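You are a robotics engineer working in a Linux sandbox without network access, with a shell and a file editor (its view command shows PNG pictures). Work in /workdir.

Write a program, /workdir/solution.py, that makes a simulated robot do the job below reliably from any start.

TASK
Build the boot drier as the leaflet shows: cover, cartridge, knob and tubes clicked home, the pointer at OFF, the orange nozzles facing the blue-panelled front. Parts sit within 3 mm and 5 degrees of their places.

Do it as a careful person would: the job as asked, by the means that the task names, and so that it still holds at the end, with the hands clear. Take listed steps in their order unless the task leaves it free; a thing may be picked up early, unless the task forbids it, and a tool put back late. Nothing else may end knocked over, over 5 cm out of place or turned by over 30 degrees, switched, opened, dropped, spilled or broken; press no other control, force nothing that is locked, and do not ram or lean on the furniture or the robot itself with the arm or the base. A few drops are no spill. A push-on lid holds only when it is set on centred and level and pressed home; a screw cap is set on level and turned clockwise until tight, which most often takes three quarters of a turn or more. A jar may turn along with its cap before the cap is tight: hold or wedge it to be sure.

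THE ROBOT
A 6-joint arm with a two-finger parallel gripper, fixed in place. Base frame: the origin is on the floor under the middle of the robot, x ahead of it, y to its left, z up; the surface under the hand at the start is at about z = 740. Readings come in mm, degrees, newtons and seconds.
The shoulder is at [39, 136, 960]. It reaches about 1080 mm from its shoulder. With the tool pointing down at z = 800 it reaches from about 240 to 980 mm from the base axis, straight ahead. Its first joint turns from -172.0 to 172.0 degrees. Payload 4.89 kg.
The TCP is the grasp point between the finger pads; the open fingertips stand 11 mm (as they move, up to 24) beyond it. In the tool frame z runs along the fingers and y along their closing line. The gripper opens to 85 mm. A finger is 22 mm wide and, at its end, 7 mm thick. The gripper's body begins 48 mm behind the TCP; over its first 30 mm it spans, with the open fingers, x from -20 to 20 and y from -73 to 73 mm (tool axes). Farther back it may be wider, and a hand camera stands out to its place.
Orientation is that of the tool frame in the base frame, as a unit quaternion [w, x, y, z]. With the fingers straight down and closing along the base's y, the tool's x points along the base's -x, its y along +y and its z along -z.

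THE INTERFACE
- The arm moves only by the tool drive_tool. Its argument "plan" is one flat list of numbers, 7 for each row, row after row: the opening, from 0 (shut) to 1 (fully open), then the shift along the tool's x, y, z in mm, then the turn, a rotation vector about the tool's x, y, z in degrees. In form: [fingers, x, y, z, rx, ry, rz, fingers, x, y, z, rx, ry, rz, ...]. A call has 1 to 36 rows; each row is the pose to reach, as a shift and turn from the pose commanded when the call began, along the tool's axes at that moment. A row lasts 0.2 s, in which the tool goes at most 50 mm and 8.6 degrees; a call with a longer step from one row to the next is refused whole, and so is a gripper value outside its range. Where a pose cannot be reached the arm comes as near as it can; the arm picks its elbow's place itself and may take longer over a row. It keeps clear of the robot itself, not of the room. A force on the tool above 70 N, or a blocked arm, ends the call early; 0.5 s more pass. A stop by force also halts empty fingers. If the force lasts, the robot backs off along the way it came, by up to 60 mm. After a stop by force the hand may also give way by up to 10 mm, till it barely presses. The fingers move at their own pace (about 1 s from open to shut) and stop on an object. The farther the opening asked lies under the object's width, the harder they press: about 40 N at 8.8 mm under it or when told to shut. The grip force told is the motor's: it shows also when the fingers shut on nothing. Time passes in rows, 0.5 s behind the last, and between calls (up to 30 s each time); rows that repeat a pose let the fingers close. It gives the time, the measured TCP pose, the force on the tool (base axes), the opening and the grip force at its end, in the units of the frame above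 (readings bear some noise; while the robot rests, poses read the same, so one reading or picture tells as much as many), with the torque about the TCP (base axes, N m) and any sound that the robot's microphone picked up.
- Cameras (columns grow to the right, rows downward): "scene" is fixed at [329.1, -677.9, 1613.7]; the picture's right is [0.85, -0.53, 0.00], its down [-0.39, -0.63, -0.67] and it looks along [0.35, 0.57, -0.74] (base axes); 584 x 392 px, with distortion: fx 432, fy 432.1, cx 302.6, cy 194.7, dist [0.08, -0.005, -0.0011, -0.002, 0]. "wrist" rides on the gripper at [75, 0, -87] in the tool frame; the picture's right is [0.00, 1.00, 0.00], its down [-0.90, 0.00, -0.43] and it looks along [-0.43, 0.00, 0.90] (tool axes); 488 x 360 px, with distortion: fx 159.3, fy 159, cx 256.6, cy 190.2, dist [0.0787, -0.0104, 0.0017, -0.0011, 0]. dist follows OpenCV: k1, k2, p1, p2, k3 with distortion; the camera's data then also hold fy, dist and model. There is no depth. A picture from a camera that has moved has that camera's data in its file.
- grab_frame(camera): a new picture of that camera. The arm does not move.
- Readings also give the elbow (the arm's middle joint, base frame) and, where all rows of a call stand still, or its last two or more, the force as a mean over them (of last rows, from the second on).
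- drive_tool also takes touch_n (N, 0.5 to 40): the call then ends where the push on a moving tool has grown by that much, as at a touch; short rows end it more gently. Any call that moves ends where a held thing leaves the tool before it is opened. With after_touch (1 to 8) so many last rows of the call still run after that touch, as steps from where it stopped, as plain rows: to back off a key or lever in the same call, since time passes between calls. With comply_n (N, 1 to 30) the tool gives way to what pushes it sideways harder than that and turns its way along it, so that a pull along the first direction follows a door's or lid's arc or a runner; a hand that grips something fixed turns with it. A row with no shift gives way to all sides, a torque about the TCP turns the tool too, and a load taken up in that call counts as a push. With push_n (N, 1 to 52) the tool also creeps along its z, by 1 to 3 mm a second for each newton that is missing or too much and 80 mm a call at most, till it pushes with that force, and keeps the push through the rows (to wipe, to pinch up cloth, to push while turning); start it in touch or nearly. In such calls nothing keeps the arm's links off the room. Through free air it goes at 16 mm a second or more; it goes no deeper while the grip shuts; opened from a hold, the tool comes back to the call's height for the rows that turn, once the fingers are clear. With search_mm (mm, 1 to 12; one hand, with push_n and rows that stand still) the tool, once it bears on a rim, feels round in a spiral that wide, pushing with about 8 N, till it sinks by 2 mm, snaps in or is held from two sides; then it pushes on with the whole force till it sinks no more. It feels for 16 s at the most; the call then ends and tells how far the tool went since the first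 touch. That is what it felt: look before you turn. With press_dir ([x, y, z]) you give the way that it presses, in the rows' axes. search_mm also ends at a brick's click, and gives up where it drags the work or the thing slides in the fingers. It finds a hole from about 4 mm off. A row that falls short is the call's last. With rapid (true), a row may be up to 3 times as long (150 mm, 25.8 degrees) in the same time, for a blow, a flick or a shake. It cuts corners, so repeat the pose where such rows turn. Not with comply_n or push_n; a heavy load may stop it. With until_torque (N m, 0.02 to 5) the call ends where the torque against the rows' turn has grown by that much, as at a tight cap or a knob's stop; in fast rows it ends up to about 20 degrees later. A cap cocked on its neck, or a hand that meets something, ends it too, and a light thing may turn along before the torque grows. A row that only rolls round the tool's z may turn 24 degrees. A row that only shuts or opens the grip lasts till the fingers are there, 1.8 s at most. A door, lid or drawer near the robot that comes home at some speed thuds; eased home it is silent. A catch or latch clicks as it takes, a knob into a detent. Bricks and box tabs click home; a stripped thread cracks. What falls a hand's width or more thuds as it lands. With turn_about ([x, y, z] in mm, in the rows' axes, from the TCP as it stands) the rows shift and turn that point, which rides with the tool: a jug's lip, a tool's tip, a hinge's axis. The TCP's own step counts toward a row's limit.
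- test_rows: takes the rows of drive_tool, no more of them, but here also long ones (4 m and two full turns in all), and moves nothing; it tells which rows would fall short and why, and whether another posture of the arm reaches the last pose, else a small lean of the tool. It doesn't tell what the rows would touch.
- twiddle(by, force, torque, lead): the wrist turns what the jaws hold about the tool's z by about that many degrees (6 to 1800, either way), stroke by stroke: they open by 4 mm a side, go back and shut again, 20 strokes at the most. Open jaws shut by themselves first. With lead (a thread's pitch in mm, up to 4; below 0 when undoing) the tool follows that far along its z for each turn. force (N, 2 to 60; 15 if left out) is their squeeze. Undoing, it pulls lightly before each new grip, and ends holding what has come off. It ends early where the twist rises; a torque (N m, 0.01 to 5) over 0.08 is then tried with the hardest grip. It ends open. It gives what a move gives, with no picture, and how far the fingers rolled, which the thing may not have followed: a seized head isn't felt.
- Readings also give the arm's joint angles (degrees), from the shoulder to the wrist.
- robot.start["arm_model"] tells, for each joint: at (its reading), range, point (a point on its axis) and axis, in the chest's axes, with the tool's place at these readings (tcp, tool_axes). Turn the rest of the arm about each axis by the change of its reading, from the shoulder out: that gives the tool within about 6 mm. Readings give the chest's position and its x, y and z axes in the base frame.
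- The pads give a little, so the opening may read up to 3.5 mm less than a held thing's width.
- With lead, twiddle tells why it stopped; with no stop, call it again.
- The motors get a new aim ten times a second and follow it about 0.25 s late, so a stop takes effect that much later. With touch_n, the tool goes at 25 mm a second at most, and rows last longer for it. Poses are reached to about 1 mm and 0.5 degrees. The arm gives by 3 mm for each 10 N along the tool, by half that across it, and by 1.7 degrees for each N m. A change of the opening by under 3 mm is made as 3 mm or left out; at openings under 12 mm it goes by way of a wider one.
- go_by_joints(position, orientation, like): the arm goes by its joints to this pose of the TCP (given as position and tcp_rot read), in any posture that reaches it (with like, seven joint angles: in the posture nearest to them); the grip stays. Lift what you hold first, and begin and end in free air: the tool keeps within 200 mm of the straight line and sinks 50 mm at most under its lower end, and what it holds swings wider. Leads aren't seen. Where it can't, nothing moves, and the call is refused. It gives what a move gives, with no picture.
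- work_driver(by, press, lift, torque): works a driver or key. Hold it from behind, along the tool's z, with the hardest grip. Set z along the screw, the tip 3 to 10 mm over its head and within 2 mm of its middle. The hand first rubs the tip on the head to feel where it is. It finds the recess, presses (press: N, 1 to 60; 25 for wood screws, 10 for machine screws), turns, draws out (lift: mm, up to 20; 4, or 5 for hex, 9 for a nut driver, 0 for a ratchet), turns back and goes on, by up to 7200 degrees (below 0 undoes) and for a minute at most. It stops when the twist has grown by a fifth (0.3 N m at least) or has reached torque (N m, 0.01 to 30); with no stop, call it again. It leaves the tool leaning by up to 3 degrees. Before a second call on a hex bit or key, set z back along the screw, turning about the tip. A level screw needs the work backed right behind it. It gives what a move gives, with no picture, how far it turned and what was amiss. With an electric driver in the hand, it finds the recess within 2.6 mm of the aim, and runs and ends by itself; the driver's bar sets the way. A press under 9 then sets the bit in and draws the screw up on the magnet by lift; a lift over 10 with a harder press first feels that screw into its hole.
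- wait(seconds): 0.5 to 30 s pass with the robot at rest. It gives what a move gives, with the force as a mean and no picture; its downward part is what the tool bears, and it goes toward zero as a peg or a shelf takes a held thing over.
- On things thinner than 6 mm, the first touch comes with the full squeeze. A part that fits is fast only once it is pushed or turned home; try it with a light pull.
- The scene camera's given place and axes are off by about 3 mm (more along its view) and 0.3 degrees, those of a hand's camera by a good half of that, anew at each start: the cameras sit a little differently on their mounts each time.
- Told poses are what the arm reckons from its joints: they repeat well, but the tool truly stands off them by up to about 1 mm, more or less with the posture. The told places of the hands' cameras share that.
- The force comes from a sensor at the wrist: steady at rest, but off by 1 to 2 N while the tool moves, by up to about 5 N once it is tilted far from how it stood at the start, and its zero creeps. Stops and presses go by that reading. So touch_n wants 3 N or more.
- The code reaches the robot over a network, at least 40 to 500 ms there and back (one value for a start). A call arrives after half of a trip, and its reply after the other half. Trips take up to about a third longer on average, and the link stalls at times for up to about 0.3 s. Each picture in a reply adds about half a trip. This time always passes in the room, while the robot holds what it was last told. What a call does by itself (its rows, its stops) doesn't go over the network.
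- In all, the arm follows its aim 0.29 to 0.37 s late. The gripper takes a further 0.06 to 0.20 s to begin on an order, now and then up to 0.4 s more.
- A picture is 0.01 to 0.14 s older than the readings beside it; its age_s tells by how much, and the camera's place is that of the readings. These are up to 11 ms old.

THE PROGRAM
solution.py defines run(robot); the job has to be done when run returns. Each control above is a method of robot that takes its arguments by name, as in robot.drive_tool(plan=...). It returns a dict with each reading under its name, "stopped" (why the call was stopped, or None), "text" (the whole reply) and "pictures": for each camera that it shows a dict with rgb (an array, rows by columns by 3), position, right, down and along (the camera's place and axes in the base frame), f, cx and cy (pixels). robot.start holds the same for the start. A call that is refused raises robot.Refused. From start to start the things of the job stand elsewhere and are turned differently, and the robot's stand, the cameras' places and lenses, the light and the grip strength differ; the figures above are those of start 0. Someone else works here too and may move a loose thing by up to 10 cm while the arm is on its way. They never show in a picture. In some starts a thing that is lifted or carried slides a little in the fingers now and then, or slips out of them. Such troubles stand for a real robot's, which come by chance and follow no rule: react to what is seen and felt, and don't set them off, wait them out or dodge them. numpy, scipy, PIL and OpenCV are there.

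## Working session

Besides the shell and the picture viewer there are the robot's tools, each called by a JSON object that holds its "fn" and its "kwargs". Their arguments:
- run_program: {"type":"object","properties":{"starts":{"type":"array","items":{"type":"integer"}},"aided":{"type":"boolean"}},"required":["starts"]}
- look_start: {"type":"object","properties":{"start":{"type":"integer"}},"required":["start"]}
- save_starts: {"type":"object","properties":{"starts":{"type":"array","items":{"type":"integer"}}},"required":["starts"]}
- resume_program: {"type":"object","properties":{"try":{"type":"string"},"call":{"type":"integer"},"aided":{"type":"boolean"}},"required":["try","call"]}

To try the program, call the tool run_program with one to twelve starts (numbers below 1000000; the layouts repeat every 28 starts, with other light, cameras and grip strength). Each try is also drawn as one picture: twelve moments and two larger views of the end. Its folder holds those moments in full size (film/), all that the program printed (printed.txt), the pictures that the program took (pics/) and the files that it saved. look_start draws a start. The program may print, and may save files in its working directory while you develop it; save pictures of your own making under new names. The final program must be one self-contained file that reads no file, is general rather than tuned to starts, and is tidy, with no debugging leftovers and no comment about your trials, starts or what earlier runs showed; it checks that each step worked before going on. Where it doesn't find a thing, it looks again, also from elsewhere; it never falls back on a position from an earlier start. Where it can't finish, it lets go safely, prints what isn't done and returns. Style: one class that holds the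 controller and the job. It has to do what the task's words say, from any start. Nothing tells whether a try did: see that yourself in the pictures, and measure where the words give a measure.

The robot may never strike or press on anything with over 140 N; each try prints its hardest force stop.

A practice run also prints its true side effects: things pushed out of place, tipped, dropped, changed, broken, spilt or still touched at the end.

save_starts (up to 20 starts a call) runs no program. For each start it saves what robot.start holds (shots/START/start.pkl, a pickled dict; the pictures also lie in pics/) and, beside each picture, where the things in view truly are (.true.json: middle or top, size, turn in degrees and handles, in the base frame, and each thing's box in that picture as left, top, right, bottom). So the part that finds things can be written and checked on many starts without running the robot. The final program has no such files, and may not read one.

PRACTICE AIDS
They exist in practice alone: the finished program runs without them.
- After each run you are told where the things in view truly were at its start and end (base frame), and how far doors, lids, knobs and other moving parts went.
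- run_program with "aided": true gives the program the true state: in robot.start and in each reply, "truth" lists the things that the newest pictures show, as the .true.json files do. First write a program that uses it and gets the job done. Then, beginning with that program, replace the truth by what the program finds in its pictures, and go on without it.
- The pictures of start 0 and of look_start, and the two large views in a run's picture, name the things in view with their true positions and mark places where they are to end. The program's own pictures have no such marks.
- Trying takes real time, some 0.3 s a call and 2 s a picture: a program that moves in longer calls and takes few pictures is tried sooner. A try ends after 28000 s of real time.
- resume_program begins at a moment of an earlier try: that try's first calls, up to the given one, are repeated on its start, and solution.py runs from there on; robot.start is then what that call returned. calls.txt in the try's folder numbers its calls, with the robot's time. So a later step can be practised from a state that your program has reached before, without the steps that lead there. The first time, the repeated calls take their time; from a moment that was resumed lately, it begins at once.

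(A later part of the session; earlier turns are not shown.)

```bash
cd /workdir && cat src/2_vision.py
```

```text
# ---------------------------------------------------------------- pictures

# Hues as (log red/green, log blue/green), with the table's top as neutral.
HUES = {"orange": (0.54, -0.83), "yellow": (0.10, -1.03), "blue": (-0.32, 0.47), "green": (-0.64, -0.43)}


def ramp(value, low, high):
    return np.clip((value - low) / (high - low), 0, 1)


def neutral_colour(images):
    """The colour of the table's top: the commonest bright and pale one."""
    pixels = np.vstack([image[:len(image) // 2].reshape(-1, 3) for image in images]) + 1e-3
    pale = pixels[np.ptp(pixels, axis=1) < 0.25 * pixels.max(1)]
    pale = pale[pale[:, 1] >= np.percentile(pale[:, 1], 40)]
    warmth = pale[:, 1] / pale[:, 2]
    return np.median(pale[warmth >= np.percentile(warmth, 35)], axis=0)


def make_view(picture, white, mount=np.eye(4), tool=None, opening=OPEN):
    """A picture without distortion, with its camera's pose and a mask of what the hand leaves free."""
    u, _, vt = np.linalg.svd(np.array([picture["right"], picture["down"], picture["along"]], float).T)
    told = shift(picture["position"])
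    told[:3, :3] = u @ vt
    given = np.array([[picture["f"], 0, picture["cx"]], [0, picture.get("fy", picture["f"]), picture["cy"]],
                      [0, 0, 1]], float)
    rows, columns = picture["rgb"].shape[:2]
    size = (int(columns * 1.15), int(rows * 1.15))
    lens = np.array([[1.25 * picture["f"], 0, 1.15 * picture["cx"]], [0, 1.25 * picture["f"], 1.15 * picture["cy"]],
                     [0, 0, 1]], float)
    mx, my = cv2.initUndistortRectifyMap(given, np.array(picture.get("dist", np.zeros(5)), float), None, lens,
                                         size, cv2.CV_32FC1)
    rgb = cv2.remap(picture["rgb"].astype(np.float32), mx, my, cv2.INTER_CUBIC, borderMode=cv2.BORDER_REPLICATE)
    free = ((mx > 1) & (my > 1) & (mx < columns - 2) & (my < rows - 2)).astype(np.uint8)
    view = Record(raw=np.maximum(rgb, 0) + 2, white=white, told=told, pose=told @ mount, lens=lens, maps={})
    if tool is not None:
        for piece in hand_outline(opening):
            corners = project(view, carry(tool, piece), 6.0)
            cv2.fillConvexPoly(free, cv2.convexHull(np.round(corners).astype(np.int32)), 0)
    view.free = cv2.erode(free, np.ones((5, 5), np.uint8)).astype(np.float32)
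    return view


def project(view, points, nearest=1.0):
    q = (np.asarray(points) - view.pose[:3, 3]) @ view.pose[:3, :3]
    return q[..., :2] / np.maximum(q[..., 2:], nearest) * view.lens[0, 0] + view.lens[:2, 2]


def sample(image, pixels):
    pixels = np.asarray(pixels, np.float32)
    table = pixels[None] if pixels.ndim == 2 else pixels
    values = cv2.remap(image, table[..., 0], table[..., 1], cv2.INTER_LINEAR)
    return values[0] if pixels.ndim == 2 else values


def picture_map(view, name):
    """The balanced picture ("rgb"), or how much each pixel looks like a named colour, from 0 to 1."""
    if name not in view.maps:
        if name == "rgb":
            value = view.raw / view.white
        else:
            r, g, b = cv2.split(np.log(cv2.GaussianBlur(picture_map(view, "rgb"), (0, 0), 0.8)))
            red, blue = r - g, b - g
            if name in HUES:
                hue = np.array(HUES[name]) / np.dot(HUES[name], HUES[name])
                along, across = red * hue[0] + blue * hue[1], red * hue[1] - blue * hue[0]
                least = 0.55 if name == "orange" else 0.35
                value = ramp(along, least, least + 0.2) * ramp(np.abs(across) / np.maximum(along, 0.1), 0.38, 0.22)
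            elif name == "dark":
                value = ramp(g, -0.4, -0.65) * ramp(np.hypot(red + 0.07, blue - 0.1), 0.33, 0.2)
            elif name == "wood":
                value = ramp(red - blue, 0.12, 0.2) * ramp(red, 0.02, 0.06) * ramp(blue, -0.05, -0.1) * ramp(blue, -0.7, -0.5)
            elif name == "pale":
                value = ramp(g, -0.65, -0.4) * ramp(np.hypot(red, blue - 0.03), 0.22, 0.12)
            else:
                value = (ramp(cv2.GaussianBlur(blue, (0, 0), 1.2), 0.01, 0.03) * ramp(g, -0.5, -0.12)
                         * ramp(np.hypot(red, blue - 0.05), 0.14, 0.08))
        view.maps[name] = value.astype(np.float32)
    return view.maps[name]


def level_to_picture(view, corner, step, z):
    """The homography from a grid on a level plane to a view's pixels."""
    grid = np.array([[step, 0, corner[0]], [0, step, corner[1]], [0, 0, z], [0, 0, 1]])
    return view.lens @ inverse(view.pose)[:3] @ grid


def votes(views, colour, corner, step, cells, z):
    """For each cell of a level grid, the share of the views that show this colour there."""
    total, count = np.zeros((2, cells, cells), np.float32)
    flags = cv2.INTER_LINEAR | cv2.WARP_INVERSE_MAP
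    index = np.arange(cells, dtype=np.float32)
    for view in views:
        h = level_to_picture(view, corner, step, z)
        ahead = h[2, 0] * index + h[2, 1] * index[:, None] + h[2, 2] > 20
        free = cv2.warpPerspective(view.free, h, (cells, cells), flags=flags) * ahead
        total += free * cv2.warpPerspective(picture_map(view, colour), h, (cells, cells), flags=flags)
        count += free
    return total / np.maximum(count, min(2, len(views)) * 0.75)


def search(views, template, poses, centre, radius, step, count):
    """Slides a template of (colour, points, weight) over the table in each pose; gives its best places."""
    margin = int(max(np.linalg.norm(points, axis=1).max() for _, points, _ in template) / step) + 2
    span = 2 * int(radius / step) + 1
    corner = np.asarray(centre[:2]) - (span // 2 + margin) * step
    planes = {}
    best, which = np.full((span, span), -9, np.float32), np.zeros((span, span), int)
    for k, pose in enumerate(poses):
        score = np.zeros((span, span), np.float32)
        for colour, points, weight in template:
            points = carry(pose, points)
            for (i, j), z in zip(np.round(points[:, :2] / step).astype(int) + margin, 6 * np.round(points[:, 2] / 6)):
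                if (colour, z) not in planes:
                    planes[colour, z] = votes(views, colour, corner, step, span + 2 * margin, z)
                score += weight / len(points) * planes[colour, z][j:j + span, i:i + span]
        which[score > best] = k
        best = np.maximum(best, score)
    found = []
    for _ in range(count):
        j, i = np.unravel_index(best.argmax(), best.shape)
        found.append((best[j, i], shift(corner + (np.array([i, j]) + margin) * step, 0) @ poses[which[j, i]]))
        cv2.circle(best, (int(i), int(j)), int(28 / step), -9, -1)
    return found


# ---------------------------------------------------------------- fitting shapes to pictures

def contour(view, feature, pose):
    """Points along a feature's edge (in its own frame) and the edge's outward normals in the picture."""
    eye = carry(inverse(pose), view.pose[:3, 3])
    nothing = np.zeros((0, 3)), np.zeros((0, 2))
    if feature.facing is not None and angle_between(eye - feature.hulls[0].mean(0), feature.facing) > 72:
        return nothing
    polygons = []
    for hull in feature.hulls:
        world = carry(pose, hull)
        if ((world - view.pose[:3, 3]) @ view.pose[:3, 2]).min() < 20:
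            return nothing
        pixels = project(view, world)
        order = cv2.convexHull(pixels.astype(np.float32), returnPoints=False)[:, 0]
        sides = np.roll(pixels[order], -1, 0) - pixels[order]
        lengths = np.linalg.norm(sides, axis=1) + 1e-9
        polygons.append((hull[order], pixels[order], sides, lengths, sides[:, ::-1] * [1, -1] / lengths[:, None]))
    points, normals = [], []
    for k, (corners, pixels, sides, lengths, outward) in enumerate(polygons):
        ends = np.r_[0, np.cumsum(lengths)]
        along = np.arange(0.5, ends[-1], max(2.5, ends[-1] / 120))
        i = np.searchsorted(ends, along, "right") - 1
        part = ((along - ends[i]) / lengths[i])[:, None]
        here = pixels[i] + part * sides[i]
        spots = corners[i] + part * (np.roll(corners, -1, 0)[i] - corners[i])
        keep = spots[:, 2] > feature.sunk
        for m, (_, others, _, _, beyond) in enumerate(polygons):
            if m != k:
                outside = (here @ beyond.T - (others * beyond).sum(1)).max(1)
                keep &= outside < -0.7 if feature.window else outside > (0.05 if m < k else -0.05)
        points.append(spots[keep])
        normals.append(outward[i][keep])
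    return np.vstack(points), np.vstack(normals)


def hidden(view, points, solids):
    """Which points lie behind the solids, seen from the view."""
    rays = view.pose[:3, 3] - points
    rays /= np.linalg.norm(rays, axis=1)[:, None]
    middle = points.mean(0) + np.arange(0, 260, 20)[:, None] * rays.mean(0)
    spread = np.linalg.norm(points - points.mean(0), axis=1).max() + 15
    near = [s for s in solids if distance_to([s], middle).min() < spread]
    return distance_to(near, points[:, None] + rays[:, None] * np.arange(8, 260, 12)[:, None]).min(1) < -1


def find_edges(view, feature, pose, reach, blockers):
    """Looks across a feature's expected edge, up to reach steps each way, for the edge in the picture.

    A step is a pixel or, close to the camera, as many pixels as cover 0.7 mm.
    """
    points, normals = contour(view, feature, pose)
    if len(points):
        pixels = project(view, carry(pose, points))
        depth = (carry(pose, points) - view.pose[:3, 3]) @ view.pose[:3, 2]
        normals = normals * np.maximum(0.7 * view.lens[0, 0] / depth, 1)[:, None]
        keep = np.minimum(sample(view.free, pixels + normals), sample(view.free, pixels - normals)) > 0.99
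        if keep.any():
            keep &= ~hidden(view, carry(pose, points), blockers)
        points, normals, pixels = points[keep], normals[keep], pixels[keep]
    if len(points) < 4:
        return None
    offsets = np.arange(-reach - 2.5, reach + 2.6, 0.5)
    lines = pixels[:, None] + normals[:, None] * offsets[:, None]
    sideways = (normals[:, ::-1] * [1, -1])[:, None]
    colours = sum(sample(picture_map(view, "rgb"), lines + k * sideways) for k in (-1.2, 0, 1.2)) / 3
    blur = max(0.9 * (reach - 2), 0.01)
    colours = ndimage.gaussian_filter1d(colours, blur, axis=1, mode="nearest")
    slope = (colours[:, 6:-2] - colours[:, 2:-6]) * (0.5 + 0.15 * blur)
    strength = slope.mean(2) * feature.sign if feature.sign else np.sqrt((slope ** 2).mean(2))
    merit = strength * np.exp(-0.5 * (offsets[4:-4] / (reach + 0.5)) ** 2) * (sample(view.free, lines)[:, 4:-4] > 0.99)
    inside = outside = np.ones(len(points))
    if feature.colour == "white":
        inside = sample(picture_map(view, "pale"), lines)[:, :5].max(1)
    elif feature.colour:
        like = sample(picture_map(view, feature.colour), lines)
        inside, outside = like[:, :5].max(1), 1 - like[:, -5]
        merit = merit * (0.1 + like[:, :-8]) * (1.25 - like[:, 8:])
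    peaks = (strength[:, 1:-1] >= strength[:, :-2]) & (strength[:, 1:-1] > strength[:, 2:])
    rows, k = np.arange(len(points)), (merit[:, 1:-1] * peaks).argmax(1) + 1
    before, top, after = strength[rows, k - 1], strength[rows, k], strength[rows, k + 1]
    offset = offsets[4:-4][k] + 0.25 * np.clip((before - after) / np.minimum(before - 2 * top + after, -1e-9), -1, 1)
    weight = ramp(top, 0.008, 0.03) * peaks[rows, k - 1] * (merit[rows, k] > 0)
    return Record(view=view, feature=feature, points=points, across=normals / (normals ** 2).sum(1)[:, None],
                  offset=offset, weight=weight, inside=inside, outside=outside, found=pixels + normals * offset[:, None])


def fit(views, features, pose, pivot, slack, axes=np.eye(4), reaches=(6, 4, 3, 2, 1.5), blockers=(), mount=None):
    """Moves a pose until its features lie on the pictures' edges.

    slack tells how freely it may shift along and turn about the given axes. Blur makes outlines and
    patches look a little larger or smaller than they are, so that is fitted too; with mount, so is the
    camera's pose on the hand. The score runs from 0 (nothing fits) to 1.
    """
    about = shift(carry(pose, pivot) - axes[:3, 3]) @ axes
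    local = inverse(about) @ pose
    slack = np.r_[slack, [2, 2, 3, 0.25, 0.25, 0.25] if mount is not None else [], 0.35, 0.35]
    x = np.zeros(len(slack))

    def state(values):
        if mount is not None:
            for view in views:
                view.pose = view.told @ shift(values[6:9]) @ turn(values[9:12])
        return about @ shift(values[:3]) @ turn(values[3:6]) @ local

    def swell(values, window):
        return np.where(window, values[-2], values[-1] - 0.35)

    def misses(values):
        now = state(values)
        return np.hstack([((project(e.view, carry(now, e.points)) - e.found) * e.across).sum(1)
                          + swell(values, e.feature.window) for e in edges])

    for reach in (*reaches, None):
        now = state(x)
        edges = [find_edges(v, f, now, reach or 2.0, blockers) for v in views for f in features]
        edges = [e for e in edges if e]
        if not edges:
            return Record(pose=pose, score=0.0, marks=0.0, count=0, mount=mount)
        weight = np.hstack([e.weight for e in edges])
        if reach is None:
            break
        miss = misses(x)
        slopes = np.array([(misses(x + d) - miss) / 0.01 for d in 0.01 * np.eye(len(x))]).T
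        change = np.zeros(len(x))
        for _ in range(4):
            w = 0.3 * weight / (1 + ((miss + slopes @ change) / (0.3 * reach)) ** 2) / (0.15 + 0.2 * reach) ** 2
            change = -np.linalg.solve(slopes.T @ (slopes * w[:, None]) + np.diag(slack ** -2.0),
                                      slopes.T @ (w * miss) + x / slack ** 2)
        x = x + change
    offset, inside, outside = (np.hstack([getattr(e, name) for e in edges]) for name in ("offset", "inside", "outside"))
    marked = np.hstack([[e.feature.window] * len(e.weight) for e in edges])
    support = weight * np.exp(-0.5 * ((offset - np.clip(swell(x, marked), -1, 0.6)) / 0.8) ** 2)
    return Record(pose=now, count=len(weight), marks=support[marked].mean() - 0.4 if marked.any() else 0.0,
                  score=support.mean() * np.sqrt(inside.mean() * outside.mean()) * ramp(len(weight), 5, 25),
                  mount=shift(x[6:9]) @ turn(x[9:12]) if mount is not None else None)


def point_knob(views, pose):
    """The knob's pose, turned so that its pointer lies on the brightest spoke of its top."""
    angles = np.arange(0, 360, 3)
    spokes = np.array([carry(pose @ turn(Z * a), [(0, r, 20.4) for r in (6, 9, 12, 15)]) for a in angles])
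    brightness = np.zeros(len(angles))
    for view in views:
        pixels = project(view, spokes)
        seen = sample(view.free, pixels) * sample(picture_map(view, "rgb"), pixels).mean(2)
        brightness += np.median(seen, axis=1) / np.linalg.norm(view.pose[:3, 3] - pose[:3, 3]) ** 2
    return pose @ turn(Z * angles[brightness.argmax()])


def fit_part(views, kind, pose, pivot, slack, **options):
    if kind.name == "knob":
        pose = point_knob(views, fit(views, kind.features[:1], pose, pivot, slack, **options).pose)
        options["reaches"] = (3, 2, 1.5)
    return fit(views, kind.features, pose, pivot, slack, **options)


def levelled(kind, pose):
    """The nearest pose in which the part could rest on a level floor."""
    spins = [turn(Z * a) for a in ALL_ROUND] if kind is KNOB else kind.symmetries
    up = max((pose[:3, :3] @ (rest @ spin)[2, :3] for rest in kind.rests for spin in spins), key=lambda u: u[2])
    axis = np.cross(up, Z)
    middle = carry(pose, kind.middle)
    return shift(middle) @ turn(axis / (np.linalg.norm(axis) + 1e-9) * angle_between(up, Z)) @ shift(-middle) @ pose


def foot(kind, pose):
    return carry(pose, kind.points)[:, 2].min()


def refit_part(views, kind, pose, floors, blockers, freedom=4.0):
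    """The best fit near a pose: resting on one of the floors or, where that clearly fits better, tilted or end for end."""
    fits = []
    flips = [np.eye(4)] + [shift(kind.middle) @ turn(Y * 180) @ shift(-kind.middle)] * (kind is not NOZZLE)
    for doubt, flip in zip((0.0, 0.03), flips):
        tilted = fit_part(views, kind, pose @ flip, kind.middle, (freedom,) * 3 + (2 * freedom,) * 3, blockers=blockers)
        fits.append((tilted, doubt + 0.07))
        level = levelled(kind, pose @ flip)
        for floor in floors:
            if abs(floor - foot(kind, level)) < 12:
                fits.append((fit_part(views, kind, shift(0, 0, floor - foot(kind, level)) @ level, kind.middle,
                                      (freedom, freedom, 0.1, 0.05, 0.05, 2 * freedom), blockers=blockers), doubt))
    return max(fits, key=lambda f: f[0].score + 0.4 * f[0].marks - f[1])[0]


def resting(kind, rest, yaw, floor):
    """The pose of a part that rests on a floor with its middle over the origin."""
    pose = turn(Z * yaw) @ rest @ shift(-kind.middle)
    return shift(0, 0, floor - foot(kind, pose)) @ pose


def rest_yaws(kind, rest):
    upright = abs(rest[2, 2]) > 0.99
    if upright and (len(kind.symmetries) > 2 or kind is KNOB):
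        return [0]
    return range(0, 180 if len(kind.symmetries) == 2 else 360, 12)


def part_template(kind, rest):
    """Where a resting part shows its colour and where not; only its upper face tells a white part from the table."""
    core, shell = kind.core - kind.middle, kind.shell - kind.middle
    if kind.colour == "white":
        up = rest[2, :3]
        top = ((kind.points - kind.middle) @ up).max()
        core, shell = (points + np.outer(top - points @ up, up) for points in (core, shell))
        shell = shell[distance_to(kind.solids, shell + kind.middle) > 6]
    return [(kind.colour, core, 1.0), (kind.colour, shell, -0.7)]


def resting_poses(views, kind, rests, floor, centre, radius, count):
    """Where a part that rests on a floor in one of these ways would match the colours, each with its score."""
    found = []
    for rest in rests:
        poses = [resting(kind, rest, yaw, floor) @ shift(kind.middle) for yaw in rest_yaws(kind, rest)]
        found += [(score * (1.0 if rest is kind.rests[0] else 0.92), pose @ shift(-kind.middle))
                  for score, pose in search(views, part_template(kind, rest), poses, centre, radius, 4.0, count)]
    return found


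def tumbled_poses(views, kind, table, centre, radius, blockers, count):
    """Where a part at any tilt would fill a blob of its colour, each with its score."""
    step, rng = 4.0, np.random.default_rng(0)
    cells = 2 * int(radius / step) + 30
    corner = np.r_[centre[:2] - step * cells / 2, table + 2]
    volume = np.stack([votes(views, kind.colour, corner[:2], step, cells, corner[2] + step * k).T for k in range(42)], 2)
    blobs = ndimage.uniform_filter(volume, 5) - 0.8 * ndimage.uniform_filter(volume, 15)
    peaks = np.argwhere((blobs == ndimage.maximum_filter(blobs, 11)) & (blobs > 0.1))
    peaks = corner + step * peaks[np.argsort(-blobs[tuple(peaks.T)])]
    points = np.vstack([kind.core, kind.shell]) - kind.middle
    weights = np.r_[np.full(len(kind.core), 1 / len(kind.core)), np.full(len(kind.shell), -0.7 / len(kind.shell))]
    found = []
    for peak in peaks[distance_to(blockers, peaks) > 8][:count]:
        turns = Rotation.random(2000, rng)
        places = peak - turns.apply(points[rng.integers(len(kind.core), size=len(turns))])
        for spread in (1.0, 0.6, 0.4, 0.25, 0.15, 0.0):
            world = places[:, None] + points @ turns.as_matrix().transpose(0, 2, 1)
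            scores = ndimage.map_coordinates(volume, ((world - corner) / step).T, order=1).T @ weights
            best = np.repeat(np.argsort(-scores)[:20], 25)
            turns = Rotation.from_rotvec(rng.normal(0, 0.25 * spread, (len(best), 3))) * turns[best]
            places = places[best] + rng.normal(0, 7 * spread, (len(best), 3))
        found.append((scores.max(), shift(places[0]) @ turn(turns[0].as_rotvec(degrees=True)) @ shift(-kind.middle)))
    return found


def fitted_parts(views, kind, guesses, floors, blockers):
    """The guesses fitted to the pictures, but for those that lie inside other things; the best first."""
    found = []
    for score, pose in guesses:
        if score > 0.15 and np.median(distance_to(blockers, carry(pose, kind.core))) > 0:
            seen = refit_part(views, kind, pose, floors, blockers, 8.0)
            seen.merit = seen.score * score
            if np.median(distance_to(blockers, carry(seen.pose, kind.core))) > 0:
                found.append(seen)
    return sorted(found, key=lambda f: -f.merit)


def unit_template(done):
    """What the unit looks like once these steps are done."""
    deck = np.array([(x, y, DECK) for x in (-140, -70, 0, 70, 140) for y in (-84, 0, 84) if (x, y) != (0, 84)])
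    template = [("pale", deck, 1.5)]
    template += [(s.kind.colour, carry(s.pose, s.kind.core[:10]), 0.4) for s in done if s.kind is not FILTER]
    taken = [tuple(s.pose[:2, 3]) for s in done]
    for place in (TRAY, *REAR_SOCKETS, *FRONT_SOCKETS):
        if place not in taken:
            spots = oblong(44, 12, 72, *place) if place == TRAY else oblong(9, 9, 74, *place)
            template.append(("dark", spots, 0.4))
    return template


def seated_features(step, pose=np.eye(4)):
    """The edges that a part shows in its seat, carried to a pose."""
    sunk = pose[2, 3] + (step.depth + 3 if step.kind in (CARTRIDGE, LONG_TUBE, SHORT_TUBE) else -1)
    return [Record(**{**vars(f), "hulls": [carry(pose, hull) for hull in f.hulls], "sunk": sunk})
            for f in step.kind.features[:1 if step.kind is COVER else None]]


def unit_features(done, begun=()):
    """The unit's deck, its open sockets and the parts that are fixed on it, as features in its frame."""
    topmost = {tuple(s.pose[:2, 3]): s for s in (*done, *begun)}
    features = [DECK_EDGE] + [feature for place, feature in OPENINGS.items() if place not in topmost]
    for step in done:
        if step.kind is not FILTER and step is topmost[tuple(step.pose[:2, 3])]:
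            features += seated_features(step, step.pose)[:1 if step.kind in (KNOB, NOZZLE) else None]
        elif step.kind in (LONG_TUBE, SHORT_TUBE):
            features += seated_features(step, step.pose)[:1]
    return features


def find_unit(views, done, table, centre, radius, blockers=()):
    poses = [shift(0, 0, table) @ turn(Z * yaw) for yaw in range(0, 360, 5)]
    fits = [fit(views, unit_features(done), pose, Z * DECK, (9, 9, 0.01, 0.01, 0.01, 5), reaches=(8, 6, 4, 3, 2),
                blockers=blockers) for _, pose in search(views, unit_template(done), poses, centre, radius, 5.0, 3)]
    return max(fits, key=lambda f: f.score)


def surface_points(views, table):
    """Points on whatever stands on the table, found where neighbouring views match in pattern."""
    def blur(image):
        return cv2.blur(image, (7, 7))

    greys = [np.log(picture_map(v, "rgb")).mean(2).astype(np.float32) for v in views]
    eyes = np.array([v.pose[:3, 3] for v in views])
    rows, columns = greys[0].shape
    levels = table + np.arange(-18, 300, 6)
    clouds = []
    for view, grey, eye in zip(views, greys, eyes):
        mean = blur(grey)
        contrast = np.sqrt(np.maximum(blur(grey * grey) - mean ** 2, 1e-6))
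        partners = np.argsort(np.linalg.norm(eyes - eye, axis=1))[1:5]
        best, height = np.zeros((2, rows, columns), np.float32)
        for z in levels:
            to_level = inverse(level_to_picture(view, (0, 0), 1, z))
            first, second = np.zeros((2, rows, columns), np.float32)
            for k in partners:
                h = level_to_picture(views[k], (0, 0), 1, z) @ to_level
                other, free = (cv2.warpPerspective(image, h, (columns, rows), flags=cv2.INTER_LINEAR | cv2.WARP_INVERSE_MAP)
                               for image in (greys[k], views[k].free))
                level = blur(other)
                match = free * (blur(grey * other) - mean * level) / (
                    contrast * np.sqrt(np.maximum(blur(other * other) - level ** 2, 1e-4)))
                first, second = np.maximum(first, match), np.maximum(second, np.minimum(first, match))
            height[second > best] = z
            best = np.maximum(best, second)
        v, u = np.nonzero((best > 0.8) & (contrast > 0.04) & (view.free > 0) & (height > table + 16))
        rays = np.c_[u, v, np.ones(len(u))] @ (view.pose[:3, :3] @ inverse(view.lens)).T
        clouds.append(eye + rays * ((height[v, u] - eye[2]) / np.minimum(rays[:, 2], -0.05))[:, None])
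    trees = [cKDTree(cloud) for cloud in clouds]
    points = np.vstack(clouds)
    points = points[np.unique(np.round(points / 6), axis=0, return_index=True)[1]]
    seen = sum(tree.query(points, 3, distance_upper_bound=7)[0][:, 2] < 7 for tree in trees)
    return points[seen >= 3]


def find_leaflet(points, table):
    """The slab of a leaflet (420 x 297, leaning back by 30 degrees) that runs through most of the points."""
    best = np.zeros((0, 3))
    for yaw in range(0, 360, 2):
        frame = shift(0, 0, table) @ turn(Z * yaw) @ turn(Y * 30)
        local = carry(inverse(frame), points)
        counts, ends = np.histogram(local[:, 0], np.arange(-1500, 1500, 5))
        local = local[np.abs(local[:, 0] - ends[np.convolve(counts, [1, 1], "valid").argmax() + 1]) < 6]
        if len(local) > len(best):
            best, pose = local, frame
    if len(best) < 250:
        return []
    best = best[np.abs(best[:, 1] - np.median(best[:, 1])) < 300]
    left, right = np.percentile(best[:, 1], (0.5, 99.5))
    base = np.median(best[:, 0]) * np.tan(np.radians(30))
    return placed([block(30, max(840 - (right - left), 424), base, base + 305, np.median(best[:, 0]) + 13,
                         (left + right) / 2)], pose)
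```

```bash
cd /workdir && sed -n 1,330p src/4_job.py
```

```text
# ---------------------------------------------------------------- the job

GUARD = 10.0          # N: the touch that ends a move towards things
HOVER = 22.0          # height of a carried part over its place while both are looked at
HOPELESS = 70.0       # effort beyond which a pose is not tried
SURE = 0.4            # least score of a fit that is believed
ATTEMPTS = 12


class BootDrier:
    """Moves the arm, keeps track of the things on the table and puts the drier together.

    A RuntimeError stands for a setback: the step is then taken up again from a new look.
    """

    def __init__(self, robot):
        self.robot = robot
        self.clicked = False
        self.take(robot.start)
        self.opening = OPEN
        self.white = np.ones(3)
        self.mount = np.eye(4)
        self.table = 740.0
        self.unit = None
        self.done, self.todo = [], list(STEPS)
        self.attempt = 0
        self.loose = []
        self.held = None
        self.seated = None
        self.presses = 0
        self.last_seen = None
        self.fixtures = []
        self.ghosts = []
        self.decoys = []
        self.clutter = cKDTree([SHOULDER])
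        self.boards = cKDTree([SHOULDER[:2]])
        self.spots = np.zeros((0, 3))

    # ------------------------------------------------------------ moving

    def take(self, reply):
        self.tool = shift(reply["position"])
        self.tool[:3, :3] = Rotation.from_quat(np.roll(reply["tcp_rot"], -1)).as_matrix()
        self.width, self.force = reply["width"], np.array(reply["wrist_force"], float)
        self.clicked |= any(sound in str(reply.get("heard")) for sound in ("snap", "click"))
        return reply

    def drive(self, poses, **stops):
        """Sends the tool through the poses; tells why it was stopped on the way, if it was."""
        poses = np.array([*poses, poses[-1]])
        while len(poses):
            rows = inverse(self.tool) @ poses[:16]
            plan = np.c_[np.full(len(rows), self.opening / OPEN), rows[:, :3, 3], rotation_of(rows)]
            stopped = self.take(self.robot.drive_tool(plan=plan.ravel().tolist(), **stops))["stopped"]
            emptied = bool(stopped) and "left the tool" in stopped
            if emptied:
                self.take(self.robot.wait(seconds=1.0))
            if self.held and self.width < self.held.width - 8:
                name, self.last_seen, self.held = self.held.kind.name, (self.tool @ self.held.in_hand)[:3, 3], None
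                raise RuntimeError(f"the {name} slipped out of the fingers")
            if stopped and not emptied:
                return stopped
            poses = poses[np.linalg.norm(poses[:16, :3, 3] - self.tool[:3, 3], axis=1).argmin() if emptied else 16:]
        return None

    def follow(self, poses, **stops):
        stopped = self.drive(poses, **stops)
        if stopped:
            self.drive(straight(self.tool, self.tool @ shift(0, 0, -15), 5))
            raise RuntimeError(f"a move was cut short ({stopped})")

    def go(self, goal, step=30.0, **stops):
        self.follow(straight(self.tool, goal, step), **stops)

    def set_fingers(self, opening):
        self.opening = min(opening, OPEN)
        self.drive([self.tool] * 2)

    def lower(self, distance):
        """Goes down slowly, at most this far, until something is touched."""
        self.drive(straight(self.tool, shift(0, 0, -distance) @ self.tool, 2.5), touch_n=6)

    def push(self, force, **options):
        """Presses straight down with a force, then takes the strain out of the arm."""
        before = self.force
        self.drive([self.tool] * 5, push_n=force, press_dir=(-self.tool[2, :3]).tolist(), **options)
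        load = (self.force - before) @ self.tool[:3, :3]
        self.drive([self.tool @ shift(load * (0.19, 0.19, 0.39))])

    def travel(self, goal, opening=None):
        """Rises, swings over and sinks to the goal, by the lowest way that has room to spare."""
        if opening is not None:
            self.opening = min(opening, OPEN)
        width = self.held.width if self.held else max(self.opening, self.width)
        far = np.linalg.norm((goal - self.tool)[:2, 3]) > 90
        tallest = max([0] + [step.pose[2, 3] + step.kind.height for step in self.done if not self.held])
        ways = []
        for rise in (0, 30, 60, 100, 140, 190, 250):
            level = max(self.tool[2, 3], goal[2, 3]) + rise
            for slant, (out, back) in enumerate(((Z, Z), (-self.tool[:3, 2], -goal[:3, 2]))):
                top, over = raised(self.tool, level, out), raised(goal, level, back)
                legs = [straight(self.tool, top, 30), swinging(top, over), straight(over, goal, 20)]
                cost = self.crowding(np.vstack([legs[0], legs[2]]), width, loaded=True).sum()
                cost += self.crowding(legs[1], width, loaded=True, spare=15.0, floor=max(160, tallest) * far).sum()
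                ways.append((cost + 0.03 * rise + 0.2 * slant, top, over, legs))
        _, top, over, legs = min(ways, key=lambda way: way[0])
        if len(legs[0]) > 1:
            self.go(top)
        self.follow(swinging(self.tool, over))
        if np.linalg.norm((goal - self.tool)[:3, 3]) > 2:
            self.go(goal, 20, touch_n=GUARD)

    # ------------------------------------------------------------ room to move

    def floors(self):
        return self.table + np.array([0, BOARD, DECK])

    def part_solids(self, skip=None):
        things = [(step.kind, self.unit @ step.pose) for step in self.done]
        things += [(part.kind, part.pose) for part in self.loose if part is not skip]
        return [solid for kind, pose in things for solid in placed(kind.solids, pose)]

    def all_solids(self, skip=None):
        unit = placed(UNIT_SOLIDS, self.unit) if self.unit is not None else []
        return unit + self.fixtures + self.ghosts + self.part_solids(skip)

    def gaps(self, points, skip=None):
        """How far each point is from the nearest thing on the table."""
        low, high = points.reshape(-1, 3).min(0), points.reshape(-1, 3).max(0)
        near = [s for s in self.all_solids(skip)
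                if np.linalg.norm(s.pose[:3, 3] - np.clip(s.pose[:3, 3], low, high)) < np.linalg.norm(s.half) + 150]
        gaps = np.minimum(distance_to(near, points), self.clutter.query(points, distance_upper_bound=150)[0])
        over = points[..., 2] - self.table - BOARD
        low = over < 60
        gaps[low] = np.minimum(gaps[low], np.maximum(over[low], self.boards.query(points[low, :2])[0] - 6))
        return gaps

    def crowding(self, tools, opening, skip=None, loaded=False, spare=0.0, floor=0.0):
        """For each tool pose, a cost that soars as the hand, arm or load nears a thing or a joint its end."""
        joints = joints_for(tools)
        margin = joint_margin(joints)
        cost, ok = np.full(len(tools), 1e3), margin > 0
        if ok.any():
            balls = hand_balls(opening)
            if loaded and self.held:
                core = carry(self.held.in_hand, self.held.kind.core)
                balls = np.vstack([balls, np.c_[core, np.full(len(core), 6.0)]])
            centres = np.einsum("nij,bj->nbi", tools[ok, :3, :3], balls[:, :3]) + tools[ok, None, :3, 3]
            centres = np.concatenate([centres, arm_points(joints[ok])], axis=1)
            gap = np.minimum(self.gaps(centres, skip), centres[..., 2] - self.table - floor)
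            gap = np.maximum(gap - np.r_[balls[:, 3], ARM_RADII] - spare, -12)
            pads, rest = gap[:, :PAD_BALLS].min(1), gap[:, PAD_BALLS:].min(1)
            cost[ok] = np.minimum(30 * np.exp(-pads / 1.2) + 3 * np.exp(-pads / 6) + 50 * np.exp(-rest / 5)
                                  + 8 * np.exp(-margin[ok] / 5), 500)
        return cost

    def effort(self, tools, width, skip=None, floor=0.0):
        """How awkward it is to come to each of these tool poses, hold there and leave again."""
        lean = np.degrees(np.arccos(np.clip(-tools[:, 2, 2], -1, 1)))
        cost = 0.1 * lean + (lean / 25) ** 2 + np.where(lean < 62, 0, 1e3)
        cost += 0.2 * np.abs(joints_for(tools)[:, 5] - joints_for(self.tool)[0, 5])
        worst = np.zeros(len(tools))
        for play, up, back in ((PLAY, 0, 0), (0, 0, 0), (0, 45, 0), (PLAY, 0, 75), (PLAY, 0, 35), (0, 20, 0)):
            live = cost + worst < HOPELESS
            if live.any():
                poses = shift(0, 0, up) @ tools[live] @ shift(0, 0, -back)
                worst[live] = np.maximum(worst[live], self.crowding(poses, width + play, skip, floor=floor))
        return cost + worst

    def grip_efforts(self, part, pose):
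        """The effort of each of a part's grips (rows) in each of its symmetries (columns) at a pose."""
        kind = part.kind
        tools = pose @ kind.symmetries @ np.array([grip.pose for grip in kind.grips])[:, None]
        widths = np.array([grip.width for grip in kind.grips])
        efforts, floor = np.zeros(tools.shape[:2]), min(foot(kind, pose) - self.table, BOARD)
        for width in set(widths):
            chosen = tools[widths == width]
            efforts[widths == width] = self.effort(chosen.reshape(-1, 4, 4), width, part, floor).reshape(chosen.shape[:2])
        return efforts

    def stopovers(self, part, near):
        """Poses in which a part may be put down on bare table, as steps in the unit's frame."""
        if not len(self.spots):
            return []
        room = np.minimum(self.spots[:, 2], self.gaps(np.c_[self.spots[:, :2], [self.table + 30] * len(self.spots)], part))
        merit = (np.minimum(room, 130) - 0.12 * np.abs(np.hypot(*self.spots[:, :2].T) - 560)
                 - 0.04 * np.linalg.norm(self.spots[:, :2] - near[:2], axis=1))
        spot = inverse(self.unit) @ shift(*self.spots[merit.argmax(), :2], 0)
        return [Record(kind=part.kind, depth=0, slide=0, pose=spot @ resting(part.kind, rest, yaw, self.table))
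                for rest in part.kind.rests if rest[2, 2] > -0.5 for yaw in rest_yaws(part.kind, rest)[::3]]

    def choose_grip(self, part, step):
        """The easiest grip, and where to take the part with it: to its place, or aside for a better grip."""
        kind = part.kind
        own = np.array([grip.cost + np.random.uniform(0, 3 * self.attempt) for grip in kind.grips])
        taking = self.grip_efforts(part, part.pose)
        placing = 1.5 * self.grip_efforts(part, self.unit @ step.pose @ shift(0, 0, step.slide + 1)).min(1)
        targets, costs = [step], [own + taking.min(1) + placing]
        stops = self.stopovers(part, part.pose[:3, 3]) if costs[0].min() > 45 else []
        if stops:
            there = np.array([own + self.grip_efforts(part, self.unit @ stop.pose).min(1) for stop in stops])
            onward = (there + placing).min(1)
            onward = np.minimum(onward, ((there[:, None] + there).min(2) + onward + 25).min(1))
            targets, costs = targets + stops, costs + list(taking.min(1) + there + onward[:, None] + 25)
        target, index = np.unravel_index(np.argmin(costs), np.shape(costs))
        if taking[index].min() > HOPELESS or np.min(costs) > 4 * HOPELESS:
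            self.lose(part)
            raise RuntimeError(f"there is no room to take the {kind.name}")
        grip = kind.grips[index]
        return kind.symmetries[taking[index].argmin()] @ grip.pose, grip.width, targets[target]

    # ------------------------------------------------------------ looking

    def look(self):
        picture = self.robot.grab_frame(camera="wrist")["pictures"]["wrist"]
        return make_view(picture, self.white, self.mount, self.tool, np.clip(self.width, 0, OPEN))

    def roomy(self, pose):
        """The pose, raised as far as it takes to leave the hand plenty of room."""
        choices = np.array([raised(pose, pose[2, 3] + rise, Z) for rise in (0, 25, 50, 100, 150)])
        return choices[np.argmin(self.crowding(choices, OPEN, loaded=True, spare=20.0) + np.arange(5))]

    def look_from(self, poses):
        views = []
        for pose in poses:
            self.travel(self.roomy(pose), None if self.held else OPEN)
            views.append(self.look())
        return views

    def sweep(self, bearing):
        """Views of the whole working area round a bearing, from a near and a far arc."""
        stations = [(480, 410, 0, a) for a in (33, 11, -11, -33)] + [(720, 380, -12, a) for a in (-33, -11, 11, 33)]
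        return self.look_from([turn(Z * (bearing + a)) @ hand_down((radius, 0, self.table + height), 0, lean)
                               for radius, height, lean, a in stations])

    def look_round(self, centre, height=250):
        frame = shift(*centre[:2], self.table) @ turn(Z * heading(centre))
        return self.look_from([frame @ hand_down((x, y, height), yaw, -8)
                               for x, y, yaw in ((-40, -110, 20), (20, 0, 0), (-40, 110, -20))])

    def survey(self):
        """Finds the unit, calibrates the hand's camera on it, and finds the parts and all that is in the way."""
        scene = self.robot.start["pictures"]["scene"]
        guess = find_unit([make_view(scene, neutral_colour([scene["rgb"]]))], [], self.table, (450, 0), 650)
        for bearing in [heading(guess.pose[:3, 3]) if guess.score > SURE else 0, -45, 45]:
            views = self.sweep(bearing)
            self.white = neutral_colour([view.raw for view in views])
            for view in views:
                view.white = self.white
            unit = find_unit(views, [], self.table, turn(Z * bearing)[:2, 0] * 600, 500)
            if unit.score > SURE:
                break
        else:
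            raise RuntimeError("the blower unit is not to be seen")
        self.unit = unit.pose
        above = shift(*unit.pose[:2, 3], self.table + DECK) @ turn(Z * heading(unit.pose[:3, 3]))
        close = self.look_from([above @ hand_down((0, 0, 0), yaw, lean) @ shift(-20, 0, -140)
                                for yaw, lean in ((60, -15), (-30, 0), (-120, 15))])
        unit = fit(views + close, unit_features([]), unit.pose, Z * DECK, (5, 5, 3, 0.01, 0.01, 3),
                   reaches=(6, 4, 3, 2, 1.5, 1.5), mount=np.eye(4))
        if unit.score > SURE:
            self.unit, self.mount, self.table = unit.pose, unit.mount, unit.pose[2, 3]
        for view in views:
            view.pose = view.told @ self.mount
        self.take_stock(views, self.unit[:3, 3], 640, False)
        self.map_table(views)

    def missing(self, kind):
        return sum(step.kind is kind for step in self.todo) - sum(part.kind is kind for part in self.loose)

    def take_stock(self, views, centre, radius, fallen):
        """Looks for the parts that are still needed and not known; fallen ones may lie any way up, also on the unit."""
        for kind in (LONG_TUBE, SHORT_TUBE, NOZZLE, CAP, COVER, CARTRIDGE, KNOB, FILTER):
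            if self.missing(kind) <= 0:
                continue
            blockers = placed(UNIT_SOLIDS, self.unit) + self.part_solids() + self.fixtures
            rests = kind.rests if fallen and kind is FILTER else kind.rests[:2 if kind is CARTRIDGE else 1]
            guesses = resting_poses(views, kind, rests, self.table + BOARD / 2, centre, radius, 7)
            if fallen:
                guesses += tumbled_poses(views, kind, self.table, centre, radius, blockers, 10)
            if fallen and kind is FILTER:
                guesses += resting_poses(views, kind, rests, self.table + DECK, self.unit[:3, 3], 170, 3)
            found = fitted_parts(views, kind, guesses, self.floors(), blockers)
            for seen in found:
                doubts = sum(np.linalg.norm(carry(seen.pose, kind.middle) - place) < 20 for place in self.decoys)
                seen.rank = seen.merit * 0.8 ** doubts
            for seen in sorted(found, key=lambda f: -f.rank):
                core = carry(seen.pose, kind.core)
                apart = min(np.median(distance_to(self.part_solids(), core)), np.median(self.clutter.query(core)[0]) - 10) > 3
                if self.missing(kind) > 0 and apart and seen.score > SURE and seen.merit > 0.27:
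                    self.loose.append(Record(kind=kind, pose=seen.pose, views=views))

    def map_table(self, views):
        """Notes the leaflet, the boards with their pegs, other people's things, and where the table is bare."""
        points = surface_points(views, self.table)
        points = points[distance_to(self.all_solids(), points) > 22]
        points = points[cKDTree(points).query(points, 12)[0][:, -1] < 20]
        self.fixtures = find_leaflet(points[np.linalg.norm(points - self.unit[:3, 3], axis=1) < 620], self.table)
        points = points[distance_to(self.fixtures, points) > 15]
        self.fixtures += placed([drum(130, 0, 1050)], shift(SHOULDER[0], 0, 0))
        self.fixtures += [solid for part in self.loose if part.kind in (LONG_TUBE, SHORT_TUBE, NOZZLE)
                          for solid in placed([drum(14, 0, 16)], part.pose)]
        self.clutter = cKDTree(np.vstack([points, SHOULDER]))
        step, cells = 5.0, 280
        corner = self.unit[:2, 3] - step * cells / 2
        wood = votes(views, "wood", corner, step, cells, self.table + BOARD) > 0.6
        wood = ndimage.binary_closing(ndimage.binary_opening(wood, iterations=2), iterations=8)
        self.boards = cKDTree(np.vstack([corner + step * np.argwhere(wood.T), SHOULDER[:2]]))
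        bare = ndimage.binary_closing(votes(views, "pale", corner, step, cells, self.table) > 0.5) & ~wood
        room = step * ndimage.distance_transform_edt(bare).T[::4, ::4]
        self.spots = np.c_[corner + 4 * step * np.argwhere(room > 50), room[room > 50]]

    def track_unit(self, view):
        """Corrects the unit's pose by a view of it; looks for it where it is not found there."""
        blockers = self.part_solids()
        if self.held:
            blockers += placed(self.held.kind.solids, self.tool @ self.held.in_hand)
        features = unit_features(self.done, self.todo[:bool(self.seated)])
        seen = fit([view], features, self.unit, Z * DECK, (2, 2, 0.4, 0.03, 0.03, 0.7), self.unit, blockers=blockers)
        if seen.score < SURE:
            self.go(shift(0, 0, 40) @ self.tool, 10, touch_n=GUARD)
            self.find_unit_again(self.look_round(self.unit[:3, 3]))
            raise RuntimeError("the blower unit was not where it had been")
        self.move_unit(seen.pose)

    def find_unit_again(self, views):
        seen = find_unit(views, self.done, self.table, self.unit[:3, 3], 170, self.part_solids())
        if seen.score > SURE:
```

```bash
cd /workdir && sed -n 330,640p src/4_job.py
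```

```text
        if seen.score > SURE:
            self.move_unit(seen.pose)

    def move_unit(self, pose):
        if self.seated:
            self.seated.pose = pose @ inverse(self.unit) @ self.seated.pose
        self.unit = pose

    def track_held(self, view):
        """Corrects how the part sits in the fingers; it may have slid or swung between the pads."""
        part = self.held
        pivot = inverse(part.in_hand)[:3, 3]

        def trial(doubt, sag=0, side=0, swing=0, play=0.25):
            pose = shift(0, 0, -sag) @ self.tool @ shift(side, 0, 0) @ turn(Y * swing) @ part.in_hand
            seen = fit_part([view], part.kind, pose, pivot, (1.8, 1, 1.2, 0.25, play, 1.5), axes=self.tool)
            return seen.score - doubt, seen

        trials = [trial(0), trial(0.02, side=3), trial(0.02, side=-3)] + [trial(0.07, sag) for sag in (4, 8, 12)]
        trials += [trial(0.13, sag, 0, swing, 3) for sag in (0, 6) for swing in (-14, -7, 0, 7, 14)]
        seen = max(trials, key=lambda t: t[0])[1]
        if seen.score > 0.3:
            part.in_hand = inverse(self.tool) @ seen.pose

    def inspect(self, part, view):
        """Corrects a loose part's pose by a close view; forgets the part where the view does not show it."""
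        kind, blockers = part.kind, self.part_solids(part) + placed(UNIT_SOLIDS, self.unit)
        pose = refit_part([view] + part.views, kind, part.pose, self.floors(), blockers).pose
        seen = fit_part([view], kind, pose, kind.middle, (2, 2, 0.2, 0.1, 0.1, 3), blockers=blockers, reaches=(4, 3, 2, 1.5))
        if seen.score < (0.55 if kind is FILTER else SURE):
            self.lose(part)
            self.decoys.append(self.last_seen)
            raise RuntimeError(f"the {kind.name} is not where it was")
        part.pose, part.views = seen.pose, [view] + part.views[:8]

    def fit_in_seat(self, views, step, guesses):
        """The best fit of a part that stands in its seat, from guesses of its height and turn there."""
        blockers = self.part_solids(self.seated) + placed(UNIT_SOLIDS[:1], self.unit)
        kind = Record(**{**vars(step.kind), "features": seated_features(step)})
        return max((fit_part(views, kind, self.unit @ step.pose @ shift(0, 0, height) @ turn(Z * twist), kind.middle,
                             (0.5, 0.5, 0.3 if self.clicked else 3, 0.7, 0.7, 6), blockers=blockers)
                    for height, twist in guesses), key=lambda f: f.score)

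    def forget(self, part):
        self.loose = [other for other in self.loose if other is not part]
        self.seated, self.last_seen, self.ghosts = None, None, []

    def lose(self, part):
        """Gives a part up for lost; the hand keeps clear of its last place until it has been looked for."""
        self.forget(part)
        self.last_seen, self.ghosts = carry(part.pose, part.kind.middle), placed(part.kind.solids, part.pose)

    def recover(self, views, step, centre, radius):
        """Looks for lost parts in new views: in the seat that is being worked on, and round a centre."""
        self.ghosts = []
        if np.linalg.norm((centre - self.unit[:3, 3])[:2]) < radius + 80:
            self.find_unit_again(views)
            turns = range(0, 360, 30) if step.kind is NOZZLE else [0]
            seen = self.fit_in_seat(views, step, [(height, twist) for height in (0, 6) for twist in turns])
            if seen.score > 0.5:
                self.loose.append(Record(kind=step.kind, pose=seen.pose, views=views))
        self.take_stock(views, centre, radius, True)

    def find(self, step):
        """The loose part for a step. A lost one is looked for where it was seen last, then everywhere."""
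        self.clicked, self.presses = False, 0
        if self.last_seen is not None:
            centre, self.last_seen = self.last_seen, None
            self.recover(self.look_round(centre), step, centre, 260)
        if self.missing(step.kind) > 0:
            views = self.sweep(heading(self.unit[:3, 3]) + np.random.uniform(-12, 12))
            self.recover(views, step, self.unit[:3, 3], 680)
        if self.missing(step.kind) > 0:
            centre = carry(self.unit, turn(Z * (90 + 137 * self.attempt))[:3, 0] * 190)
            self.recover(self.look_round(centre), step, centre, 260)
        parts = [part for part in self.loose if part.kind is step.kind]
        if not parts:
            raise RuntimeError(f"no {step.kind.name} is to be seen")
        return min(parts, key=lambda part: np.linalg.norm((part.pose - self.unit @ step.pose)[:3, 3]))

    # ------------------------------------------------------------ handling

    def misfit(self, pose, step):
        """How far a part at a pose is from its place: sideways, upwards, in tilt and in turn."""
        local = inverse(self.unit @ step.pose) @ pose
        folds = len(step.kind.symmetries)
        offset = carry(local, Z * step.depth) - Z * step.depth
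        return Record(aside=np.hypot(*offset[:2]), above=offset[2], tilt=angle_between(local[:3, 2], Z),
                      twist=wrap(heading(local[:, 0]) * folds) / folds if folds <= 2 else 0.0)

    def stands_in(self, part, step):
        off = self.misfit(part.pose, step)
        return off.aside < 3.5 and off.above < step.depth - 2 and off.tilt < 8

    def standoff(self, part, tool):
        """How far the hand has to draw back from a part for the fingers to be clear of it."""
        return max(70.0, 45 - carry(inverse(tool) @ part.pose, part.kind.points)[:, 2].min())

    def grasp(self, part, step):
        """Takes hold of a part, after a last look from just over it."""
        for _ in range(3):
            grip, width, target = self.choose_grip(part, step)
            planned = part.pose @ grip
            self.travel(planned @ shift(0, 0, -self.standoff(part, planned)), width + PLAY)
            if part is self.seated:
                self.check_seat(step)
            else:
                self.inspect(part, self.look())
            change = inverse(planned) @ part.pose @ grip
            if np.linalg.norm(change[:3, 3]) < 8 and np.linalg.norm(rotation_of(change)) < 10:
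                break
        else:
            self.lose(part)
            raise RuntimeError(f"the {part.kind.name} is hard to make out")
        self.lose(part)
        goal = part.pose @ grip
        self.go(goal @ shift(0, 0, -40), 20, touch_n=GUARD)
        if self.drive(straight(self.tool, goal, 5), touch_n=GUARD):
            self.drive([self.tool @ shift(0, 0, -2)])
        short = (inverse(self.tool) @ goal)[:3, 3]
        if np.linalg.norm(short) < 7:
            self.set_fingers(0)
        if not width - 5 < self.width < width + 3.5:
            self.set_fingers(width + PLAY)
            self.go(self.tool @ shift(0, 0, -70), 15)
            raise RuntimeError(f"the fingers did not close on the {part.kind.name}")
        part.in_hand, part.width, part.target = shift(short * (1, 0, 1)) @ inverse(grip), self.width, target
        self.forget(part)
        self.held = part

    def deliver(self):
        """Takes the part in the hand to its target, lines it up by sight, lowers it in and lets go."""
        part, step = self.held, self.held.target
        choices = self.unit @ step.pose @ shift(0, 0, step.slide + 1) @ part.kind.symmetries @ inverse(part.in_hand)
        spin = part.kind.symmetries[self.effort(choices, part.width).argmin()]

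        def tool_for(height):
            return shift(0, 0, step.depth + height) @ self.unit @ step.pose @ spin @ inverse(part.in_hand)

        def off():
            return self.misfit(self.tool @ part.in_hand, step)

        self.travel(tool_for(HOVER))
        for _ in range(3):
            view = self.look()
            self.track_held(view)
            if step.depth:
                self.track_unit(view)
            if off().aside < 3 and off().tilt < 2.5 and abs(off().twist) < 3 or not step.depth:
                break
            self.go(tool_for(HOVER), 5, touch_n=GUARD)
        self.go(tool_for(6), 5, touch_n=GUARD)
        for _ in range(2):
            if off().aside > 0.5 and step.depth:
                self.go(tool_for(5), 5)
        self.clicked = False
        self.lower(step.depth + 12)
        if step.depth:
            self.plug_in(part, step, off)
        self.let_go(bool(step.depth))
        if not step.depth:
            self.inspect(part, self.look())

    def plug_in(self, part, step, off):
        """Feels the part into its seat and pushes it as far as the grip allows."""
        if off().above > max(3.5, step.slide + 1):
            self.push(10, search_mm=4 + min(self.attempt, 3))
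        if off().above > max(step.depth / 2, step.slide + 2.5) and not self.clicked:
            self.go(shift(0, 0, HOVER) @ self.tool, 8)
            raise RuntimeError(f"the {part.kind.name} did not find its seat")
        if part.kind.clicks and not self.clicked:
            self.push(28, comply_n=4)
        elif off().above > step.slide + 2:
            self.push(14, comply_n=4)

    def let_go(self, seated):
        part, self.held = self.held, None
        part.pose, part.views = self.tool @ part.in_hand, []
        self.loose.append(part)
        self.seated = part if seated else None
        self.set_fingers(part.width + PLAY)
        self.go(self.tool @ shift(0, 0, -self.standoff(part, self.tool)), 15)

    def press(self, step):
        """Presses the seated part home with the fingertips on its top."""
        kind = step.kind
        choices = self.unit @ step.pose @ kind.presses
        tool = choices[self.effort(choices, kind.press_width, self.seated).argmin()]
        height = max(self.misfit(self.seated.pose, step).above, 0) + 12
        self.travel(shift(0, 0, height) @ tool, kind.press_width)
        self.lower(height + 5)
        self.push(50 if kind.clicks else 15, comply_n=4)
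        self.presses += 1
        self.go(self.tool @ shift(0, 0, -45), 15)
        self.set_fingers(60)

    def straighten(self, step):
        """Turns the seated part about its axis until it faces the right way."""
        part = self.seated
        self.grasp(part, step)
        axis = self.unit @ step.pose
        twist = self.misfit(part.pose, step).twist
        self.drive([axis @ turn(-Z * twist * share) @ inverse(axis) @ self.tool
                    for share in np.linspace(0, 1, int(abs(twist) / 2) + 2)[1:]])
        self.let_go(True)

    def check_seat(self, step):
        """Looks how high the seated part stands in its seat and how it is turned."""
        part, view = self.seated, self.look()
        self.track_unit(view)
        off = self.misfit(part.pose, step)
        heights = [0] if self.clicked else [0, max(off.above, 4)]
        seen = self.fit_in_seat([view] + part.views, step, [(height, off.twist) for height in heights])
        if seen.score > SURE:
            part.pose = seen.pose
        if not self.clicked and not (seen.score > SURE and self.stands_in(part, step)):
            self.lose(part)
            raise RuntimeError(f"the {step.kind.name} does not stand in its seat")
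        part.views = []

    def carry_out(self, step):
        """Works on one step of the leaflet, from whatever state the last attempt left; tells whether it is done."""
        if not self.held and not self.seated:
            part = self.find(step)
            if self.stands_in(part, step):
                self.seated = part
            else:
                self.grasp(part, step)
                self.go(shift(0, 0, 30) @ self.tool, 8)
        if self.held:
            self.deliver()
        elif self.seated:
            top = carry(self.unit @ step.pose, Z * step.kind.height)
            self.travel(self.roomy(hand_down(top + Z * 60, heading(top))), OPEN)
        for _ in range(5 * bool(self.seated)):
            self.check_seat(step)
            off = self.misfit(self.seated.pose, step)
            if abs(off.twist) > 2.5 and len(step.kind.symmetries) == 1:
                self.straighten(step)
            elif not self.clicked and (off.above > 2 or step.kind.clicks and self.presses < 2):
                self.press(step)
            else:
                self.forget(self.seated)
                return True
        return False

    def work_through(self):
        while self.todo:
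            step = self.todo[0]
            for self.attempt in range(ATTEMPTS):
                try:
                    if self.carry_out(step):
                        self.done.append(self.todo.pop(0))
                        break
                except (RuntimeError, self.robot.Refused) as setback:
                    print(f"{step.kind.name}: {setback}")
            else:
                raise RuntimeError(f"the {step.kind.name} could not be fitted")

    def review(self):
        """Looks the drier over; the knob, a nozzle or a cap that is out of place goes back on the list."""
        views = self.look_round(self.unit[:3, 3], 330)
        self.find_unit_again(views)
        self.clicked = False
        for step in [step for step in STEPS if step.kind in (KNOB, NOZZLE, CAP)]:
            self.done = [other for other in self.done if other is not step]
            seen = self.fit_in_seat(views, step, [(0, 0)])
            off = self.misfit(seen.pose, step)
            if seen.score > SURE and off.above < 2.5 and abs(off.twist) < (8 if step.kind is KNOB else 3.5):
                self.done.append(step)
            else:
                self.todo.append(step)
                self.loose.append(Record(kind=step.kind, pose=seen.pose, views=[]))

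    def retire(self):
        """Puts down whatever is still in the hand and raises the hand clear."""
        if self.held:
            stops = self.stopovers(self.held, self.tool[:3, 3])
            if stops:
                efforts = [self.effort(self.unit @ stop.pose @ stop.kind.symmetries @ inverse(self.held.in_hand),
                                       self.held.width).min() for stop in stops]
                self.held.target = stops[int(np.argmin(efforts))]
                self.deliver()
        self.travel(turn(Z * heading(self.tool[:3, 3])) @ hand_down((450, 0, self.table + 400), 0), OPEN)

    def run(self):
        setbacks = (RuntimeError, self.robot.Refused)
        try:
            self.survey()
            self.work_through()
            self.review()
            self.work_through()
        except setbacks as trouble:
            print(f"Stopping: {trouble}")
        try:
            self.retire()
        except setbacks as trouble:
            print(f"Could not clear the hand: {trouble}")
        left = [step.kind.name for step in self.todo]
        print(f"Not done: {', '.join(left)}" if left else "The boot drier is built.")


def run(robot):
    BootDrier(robot).run()
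```

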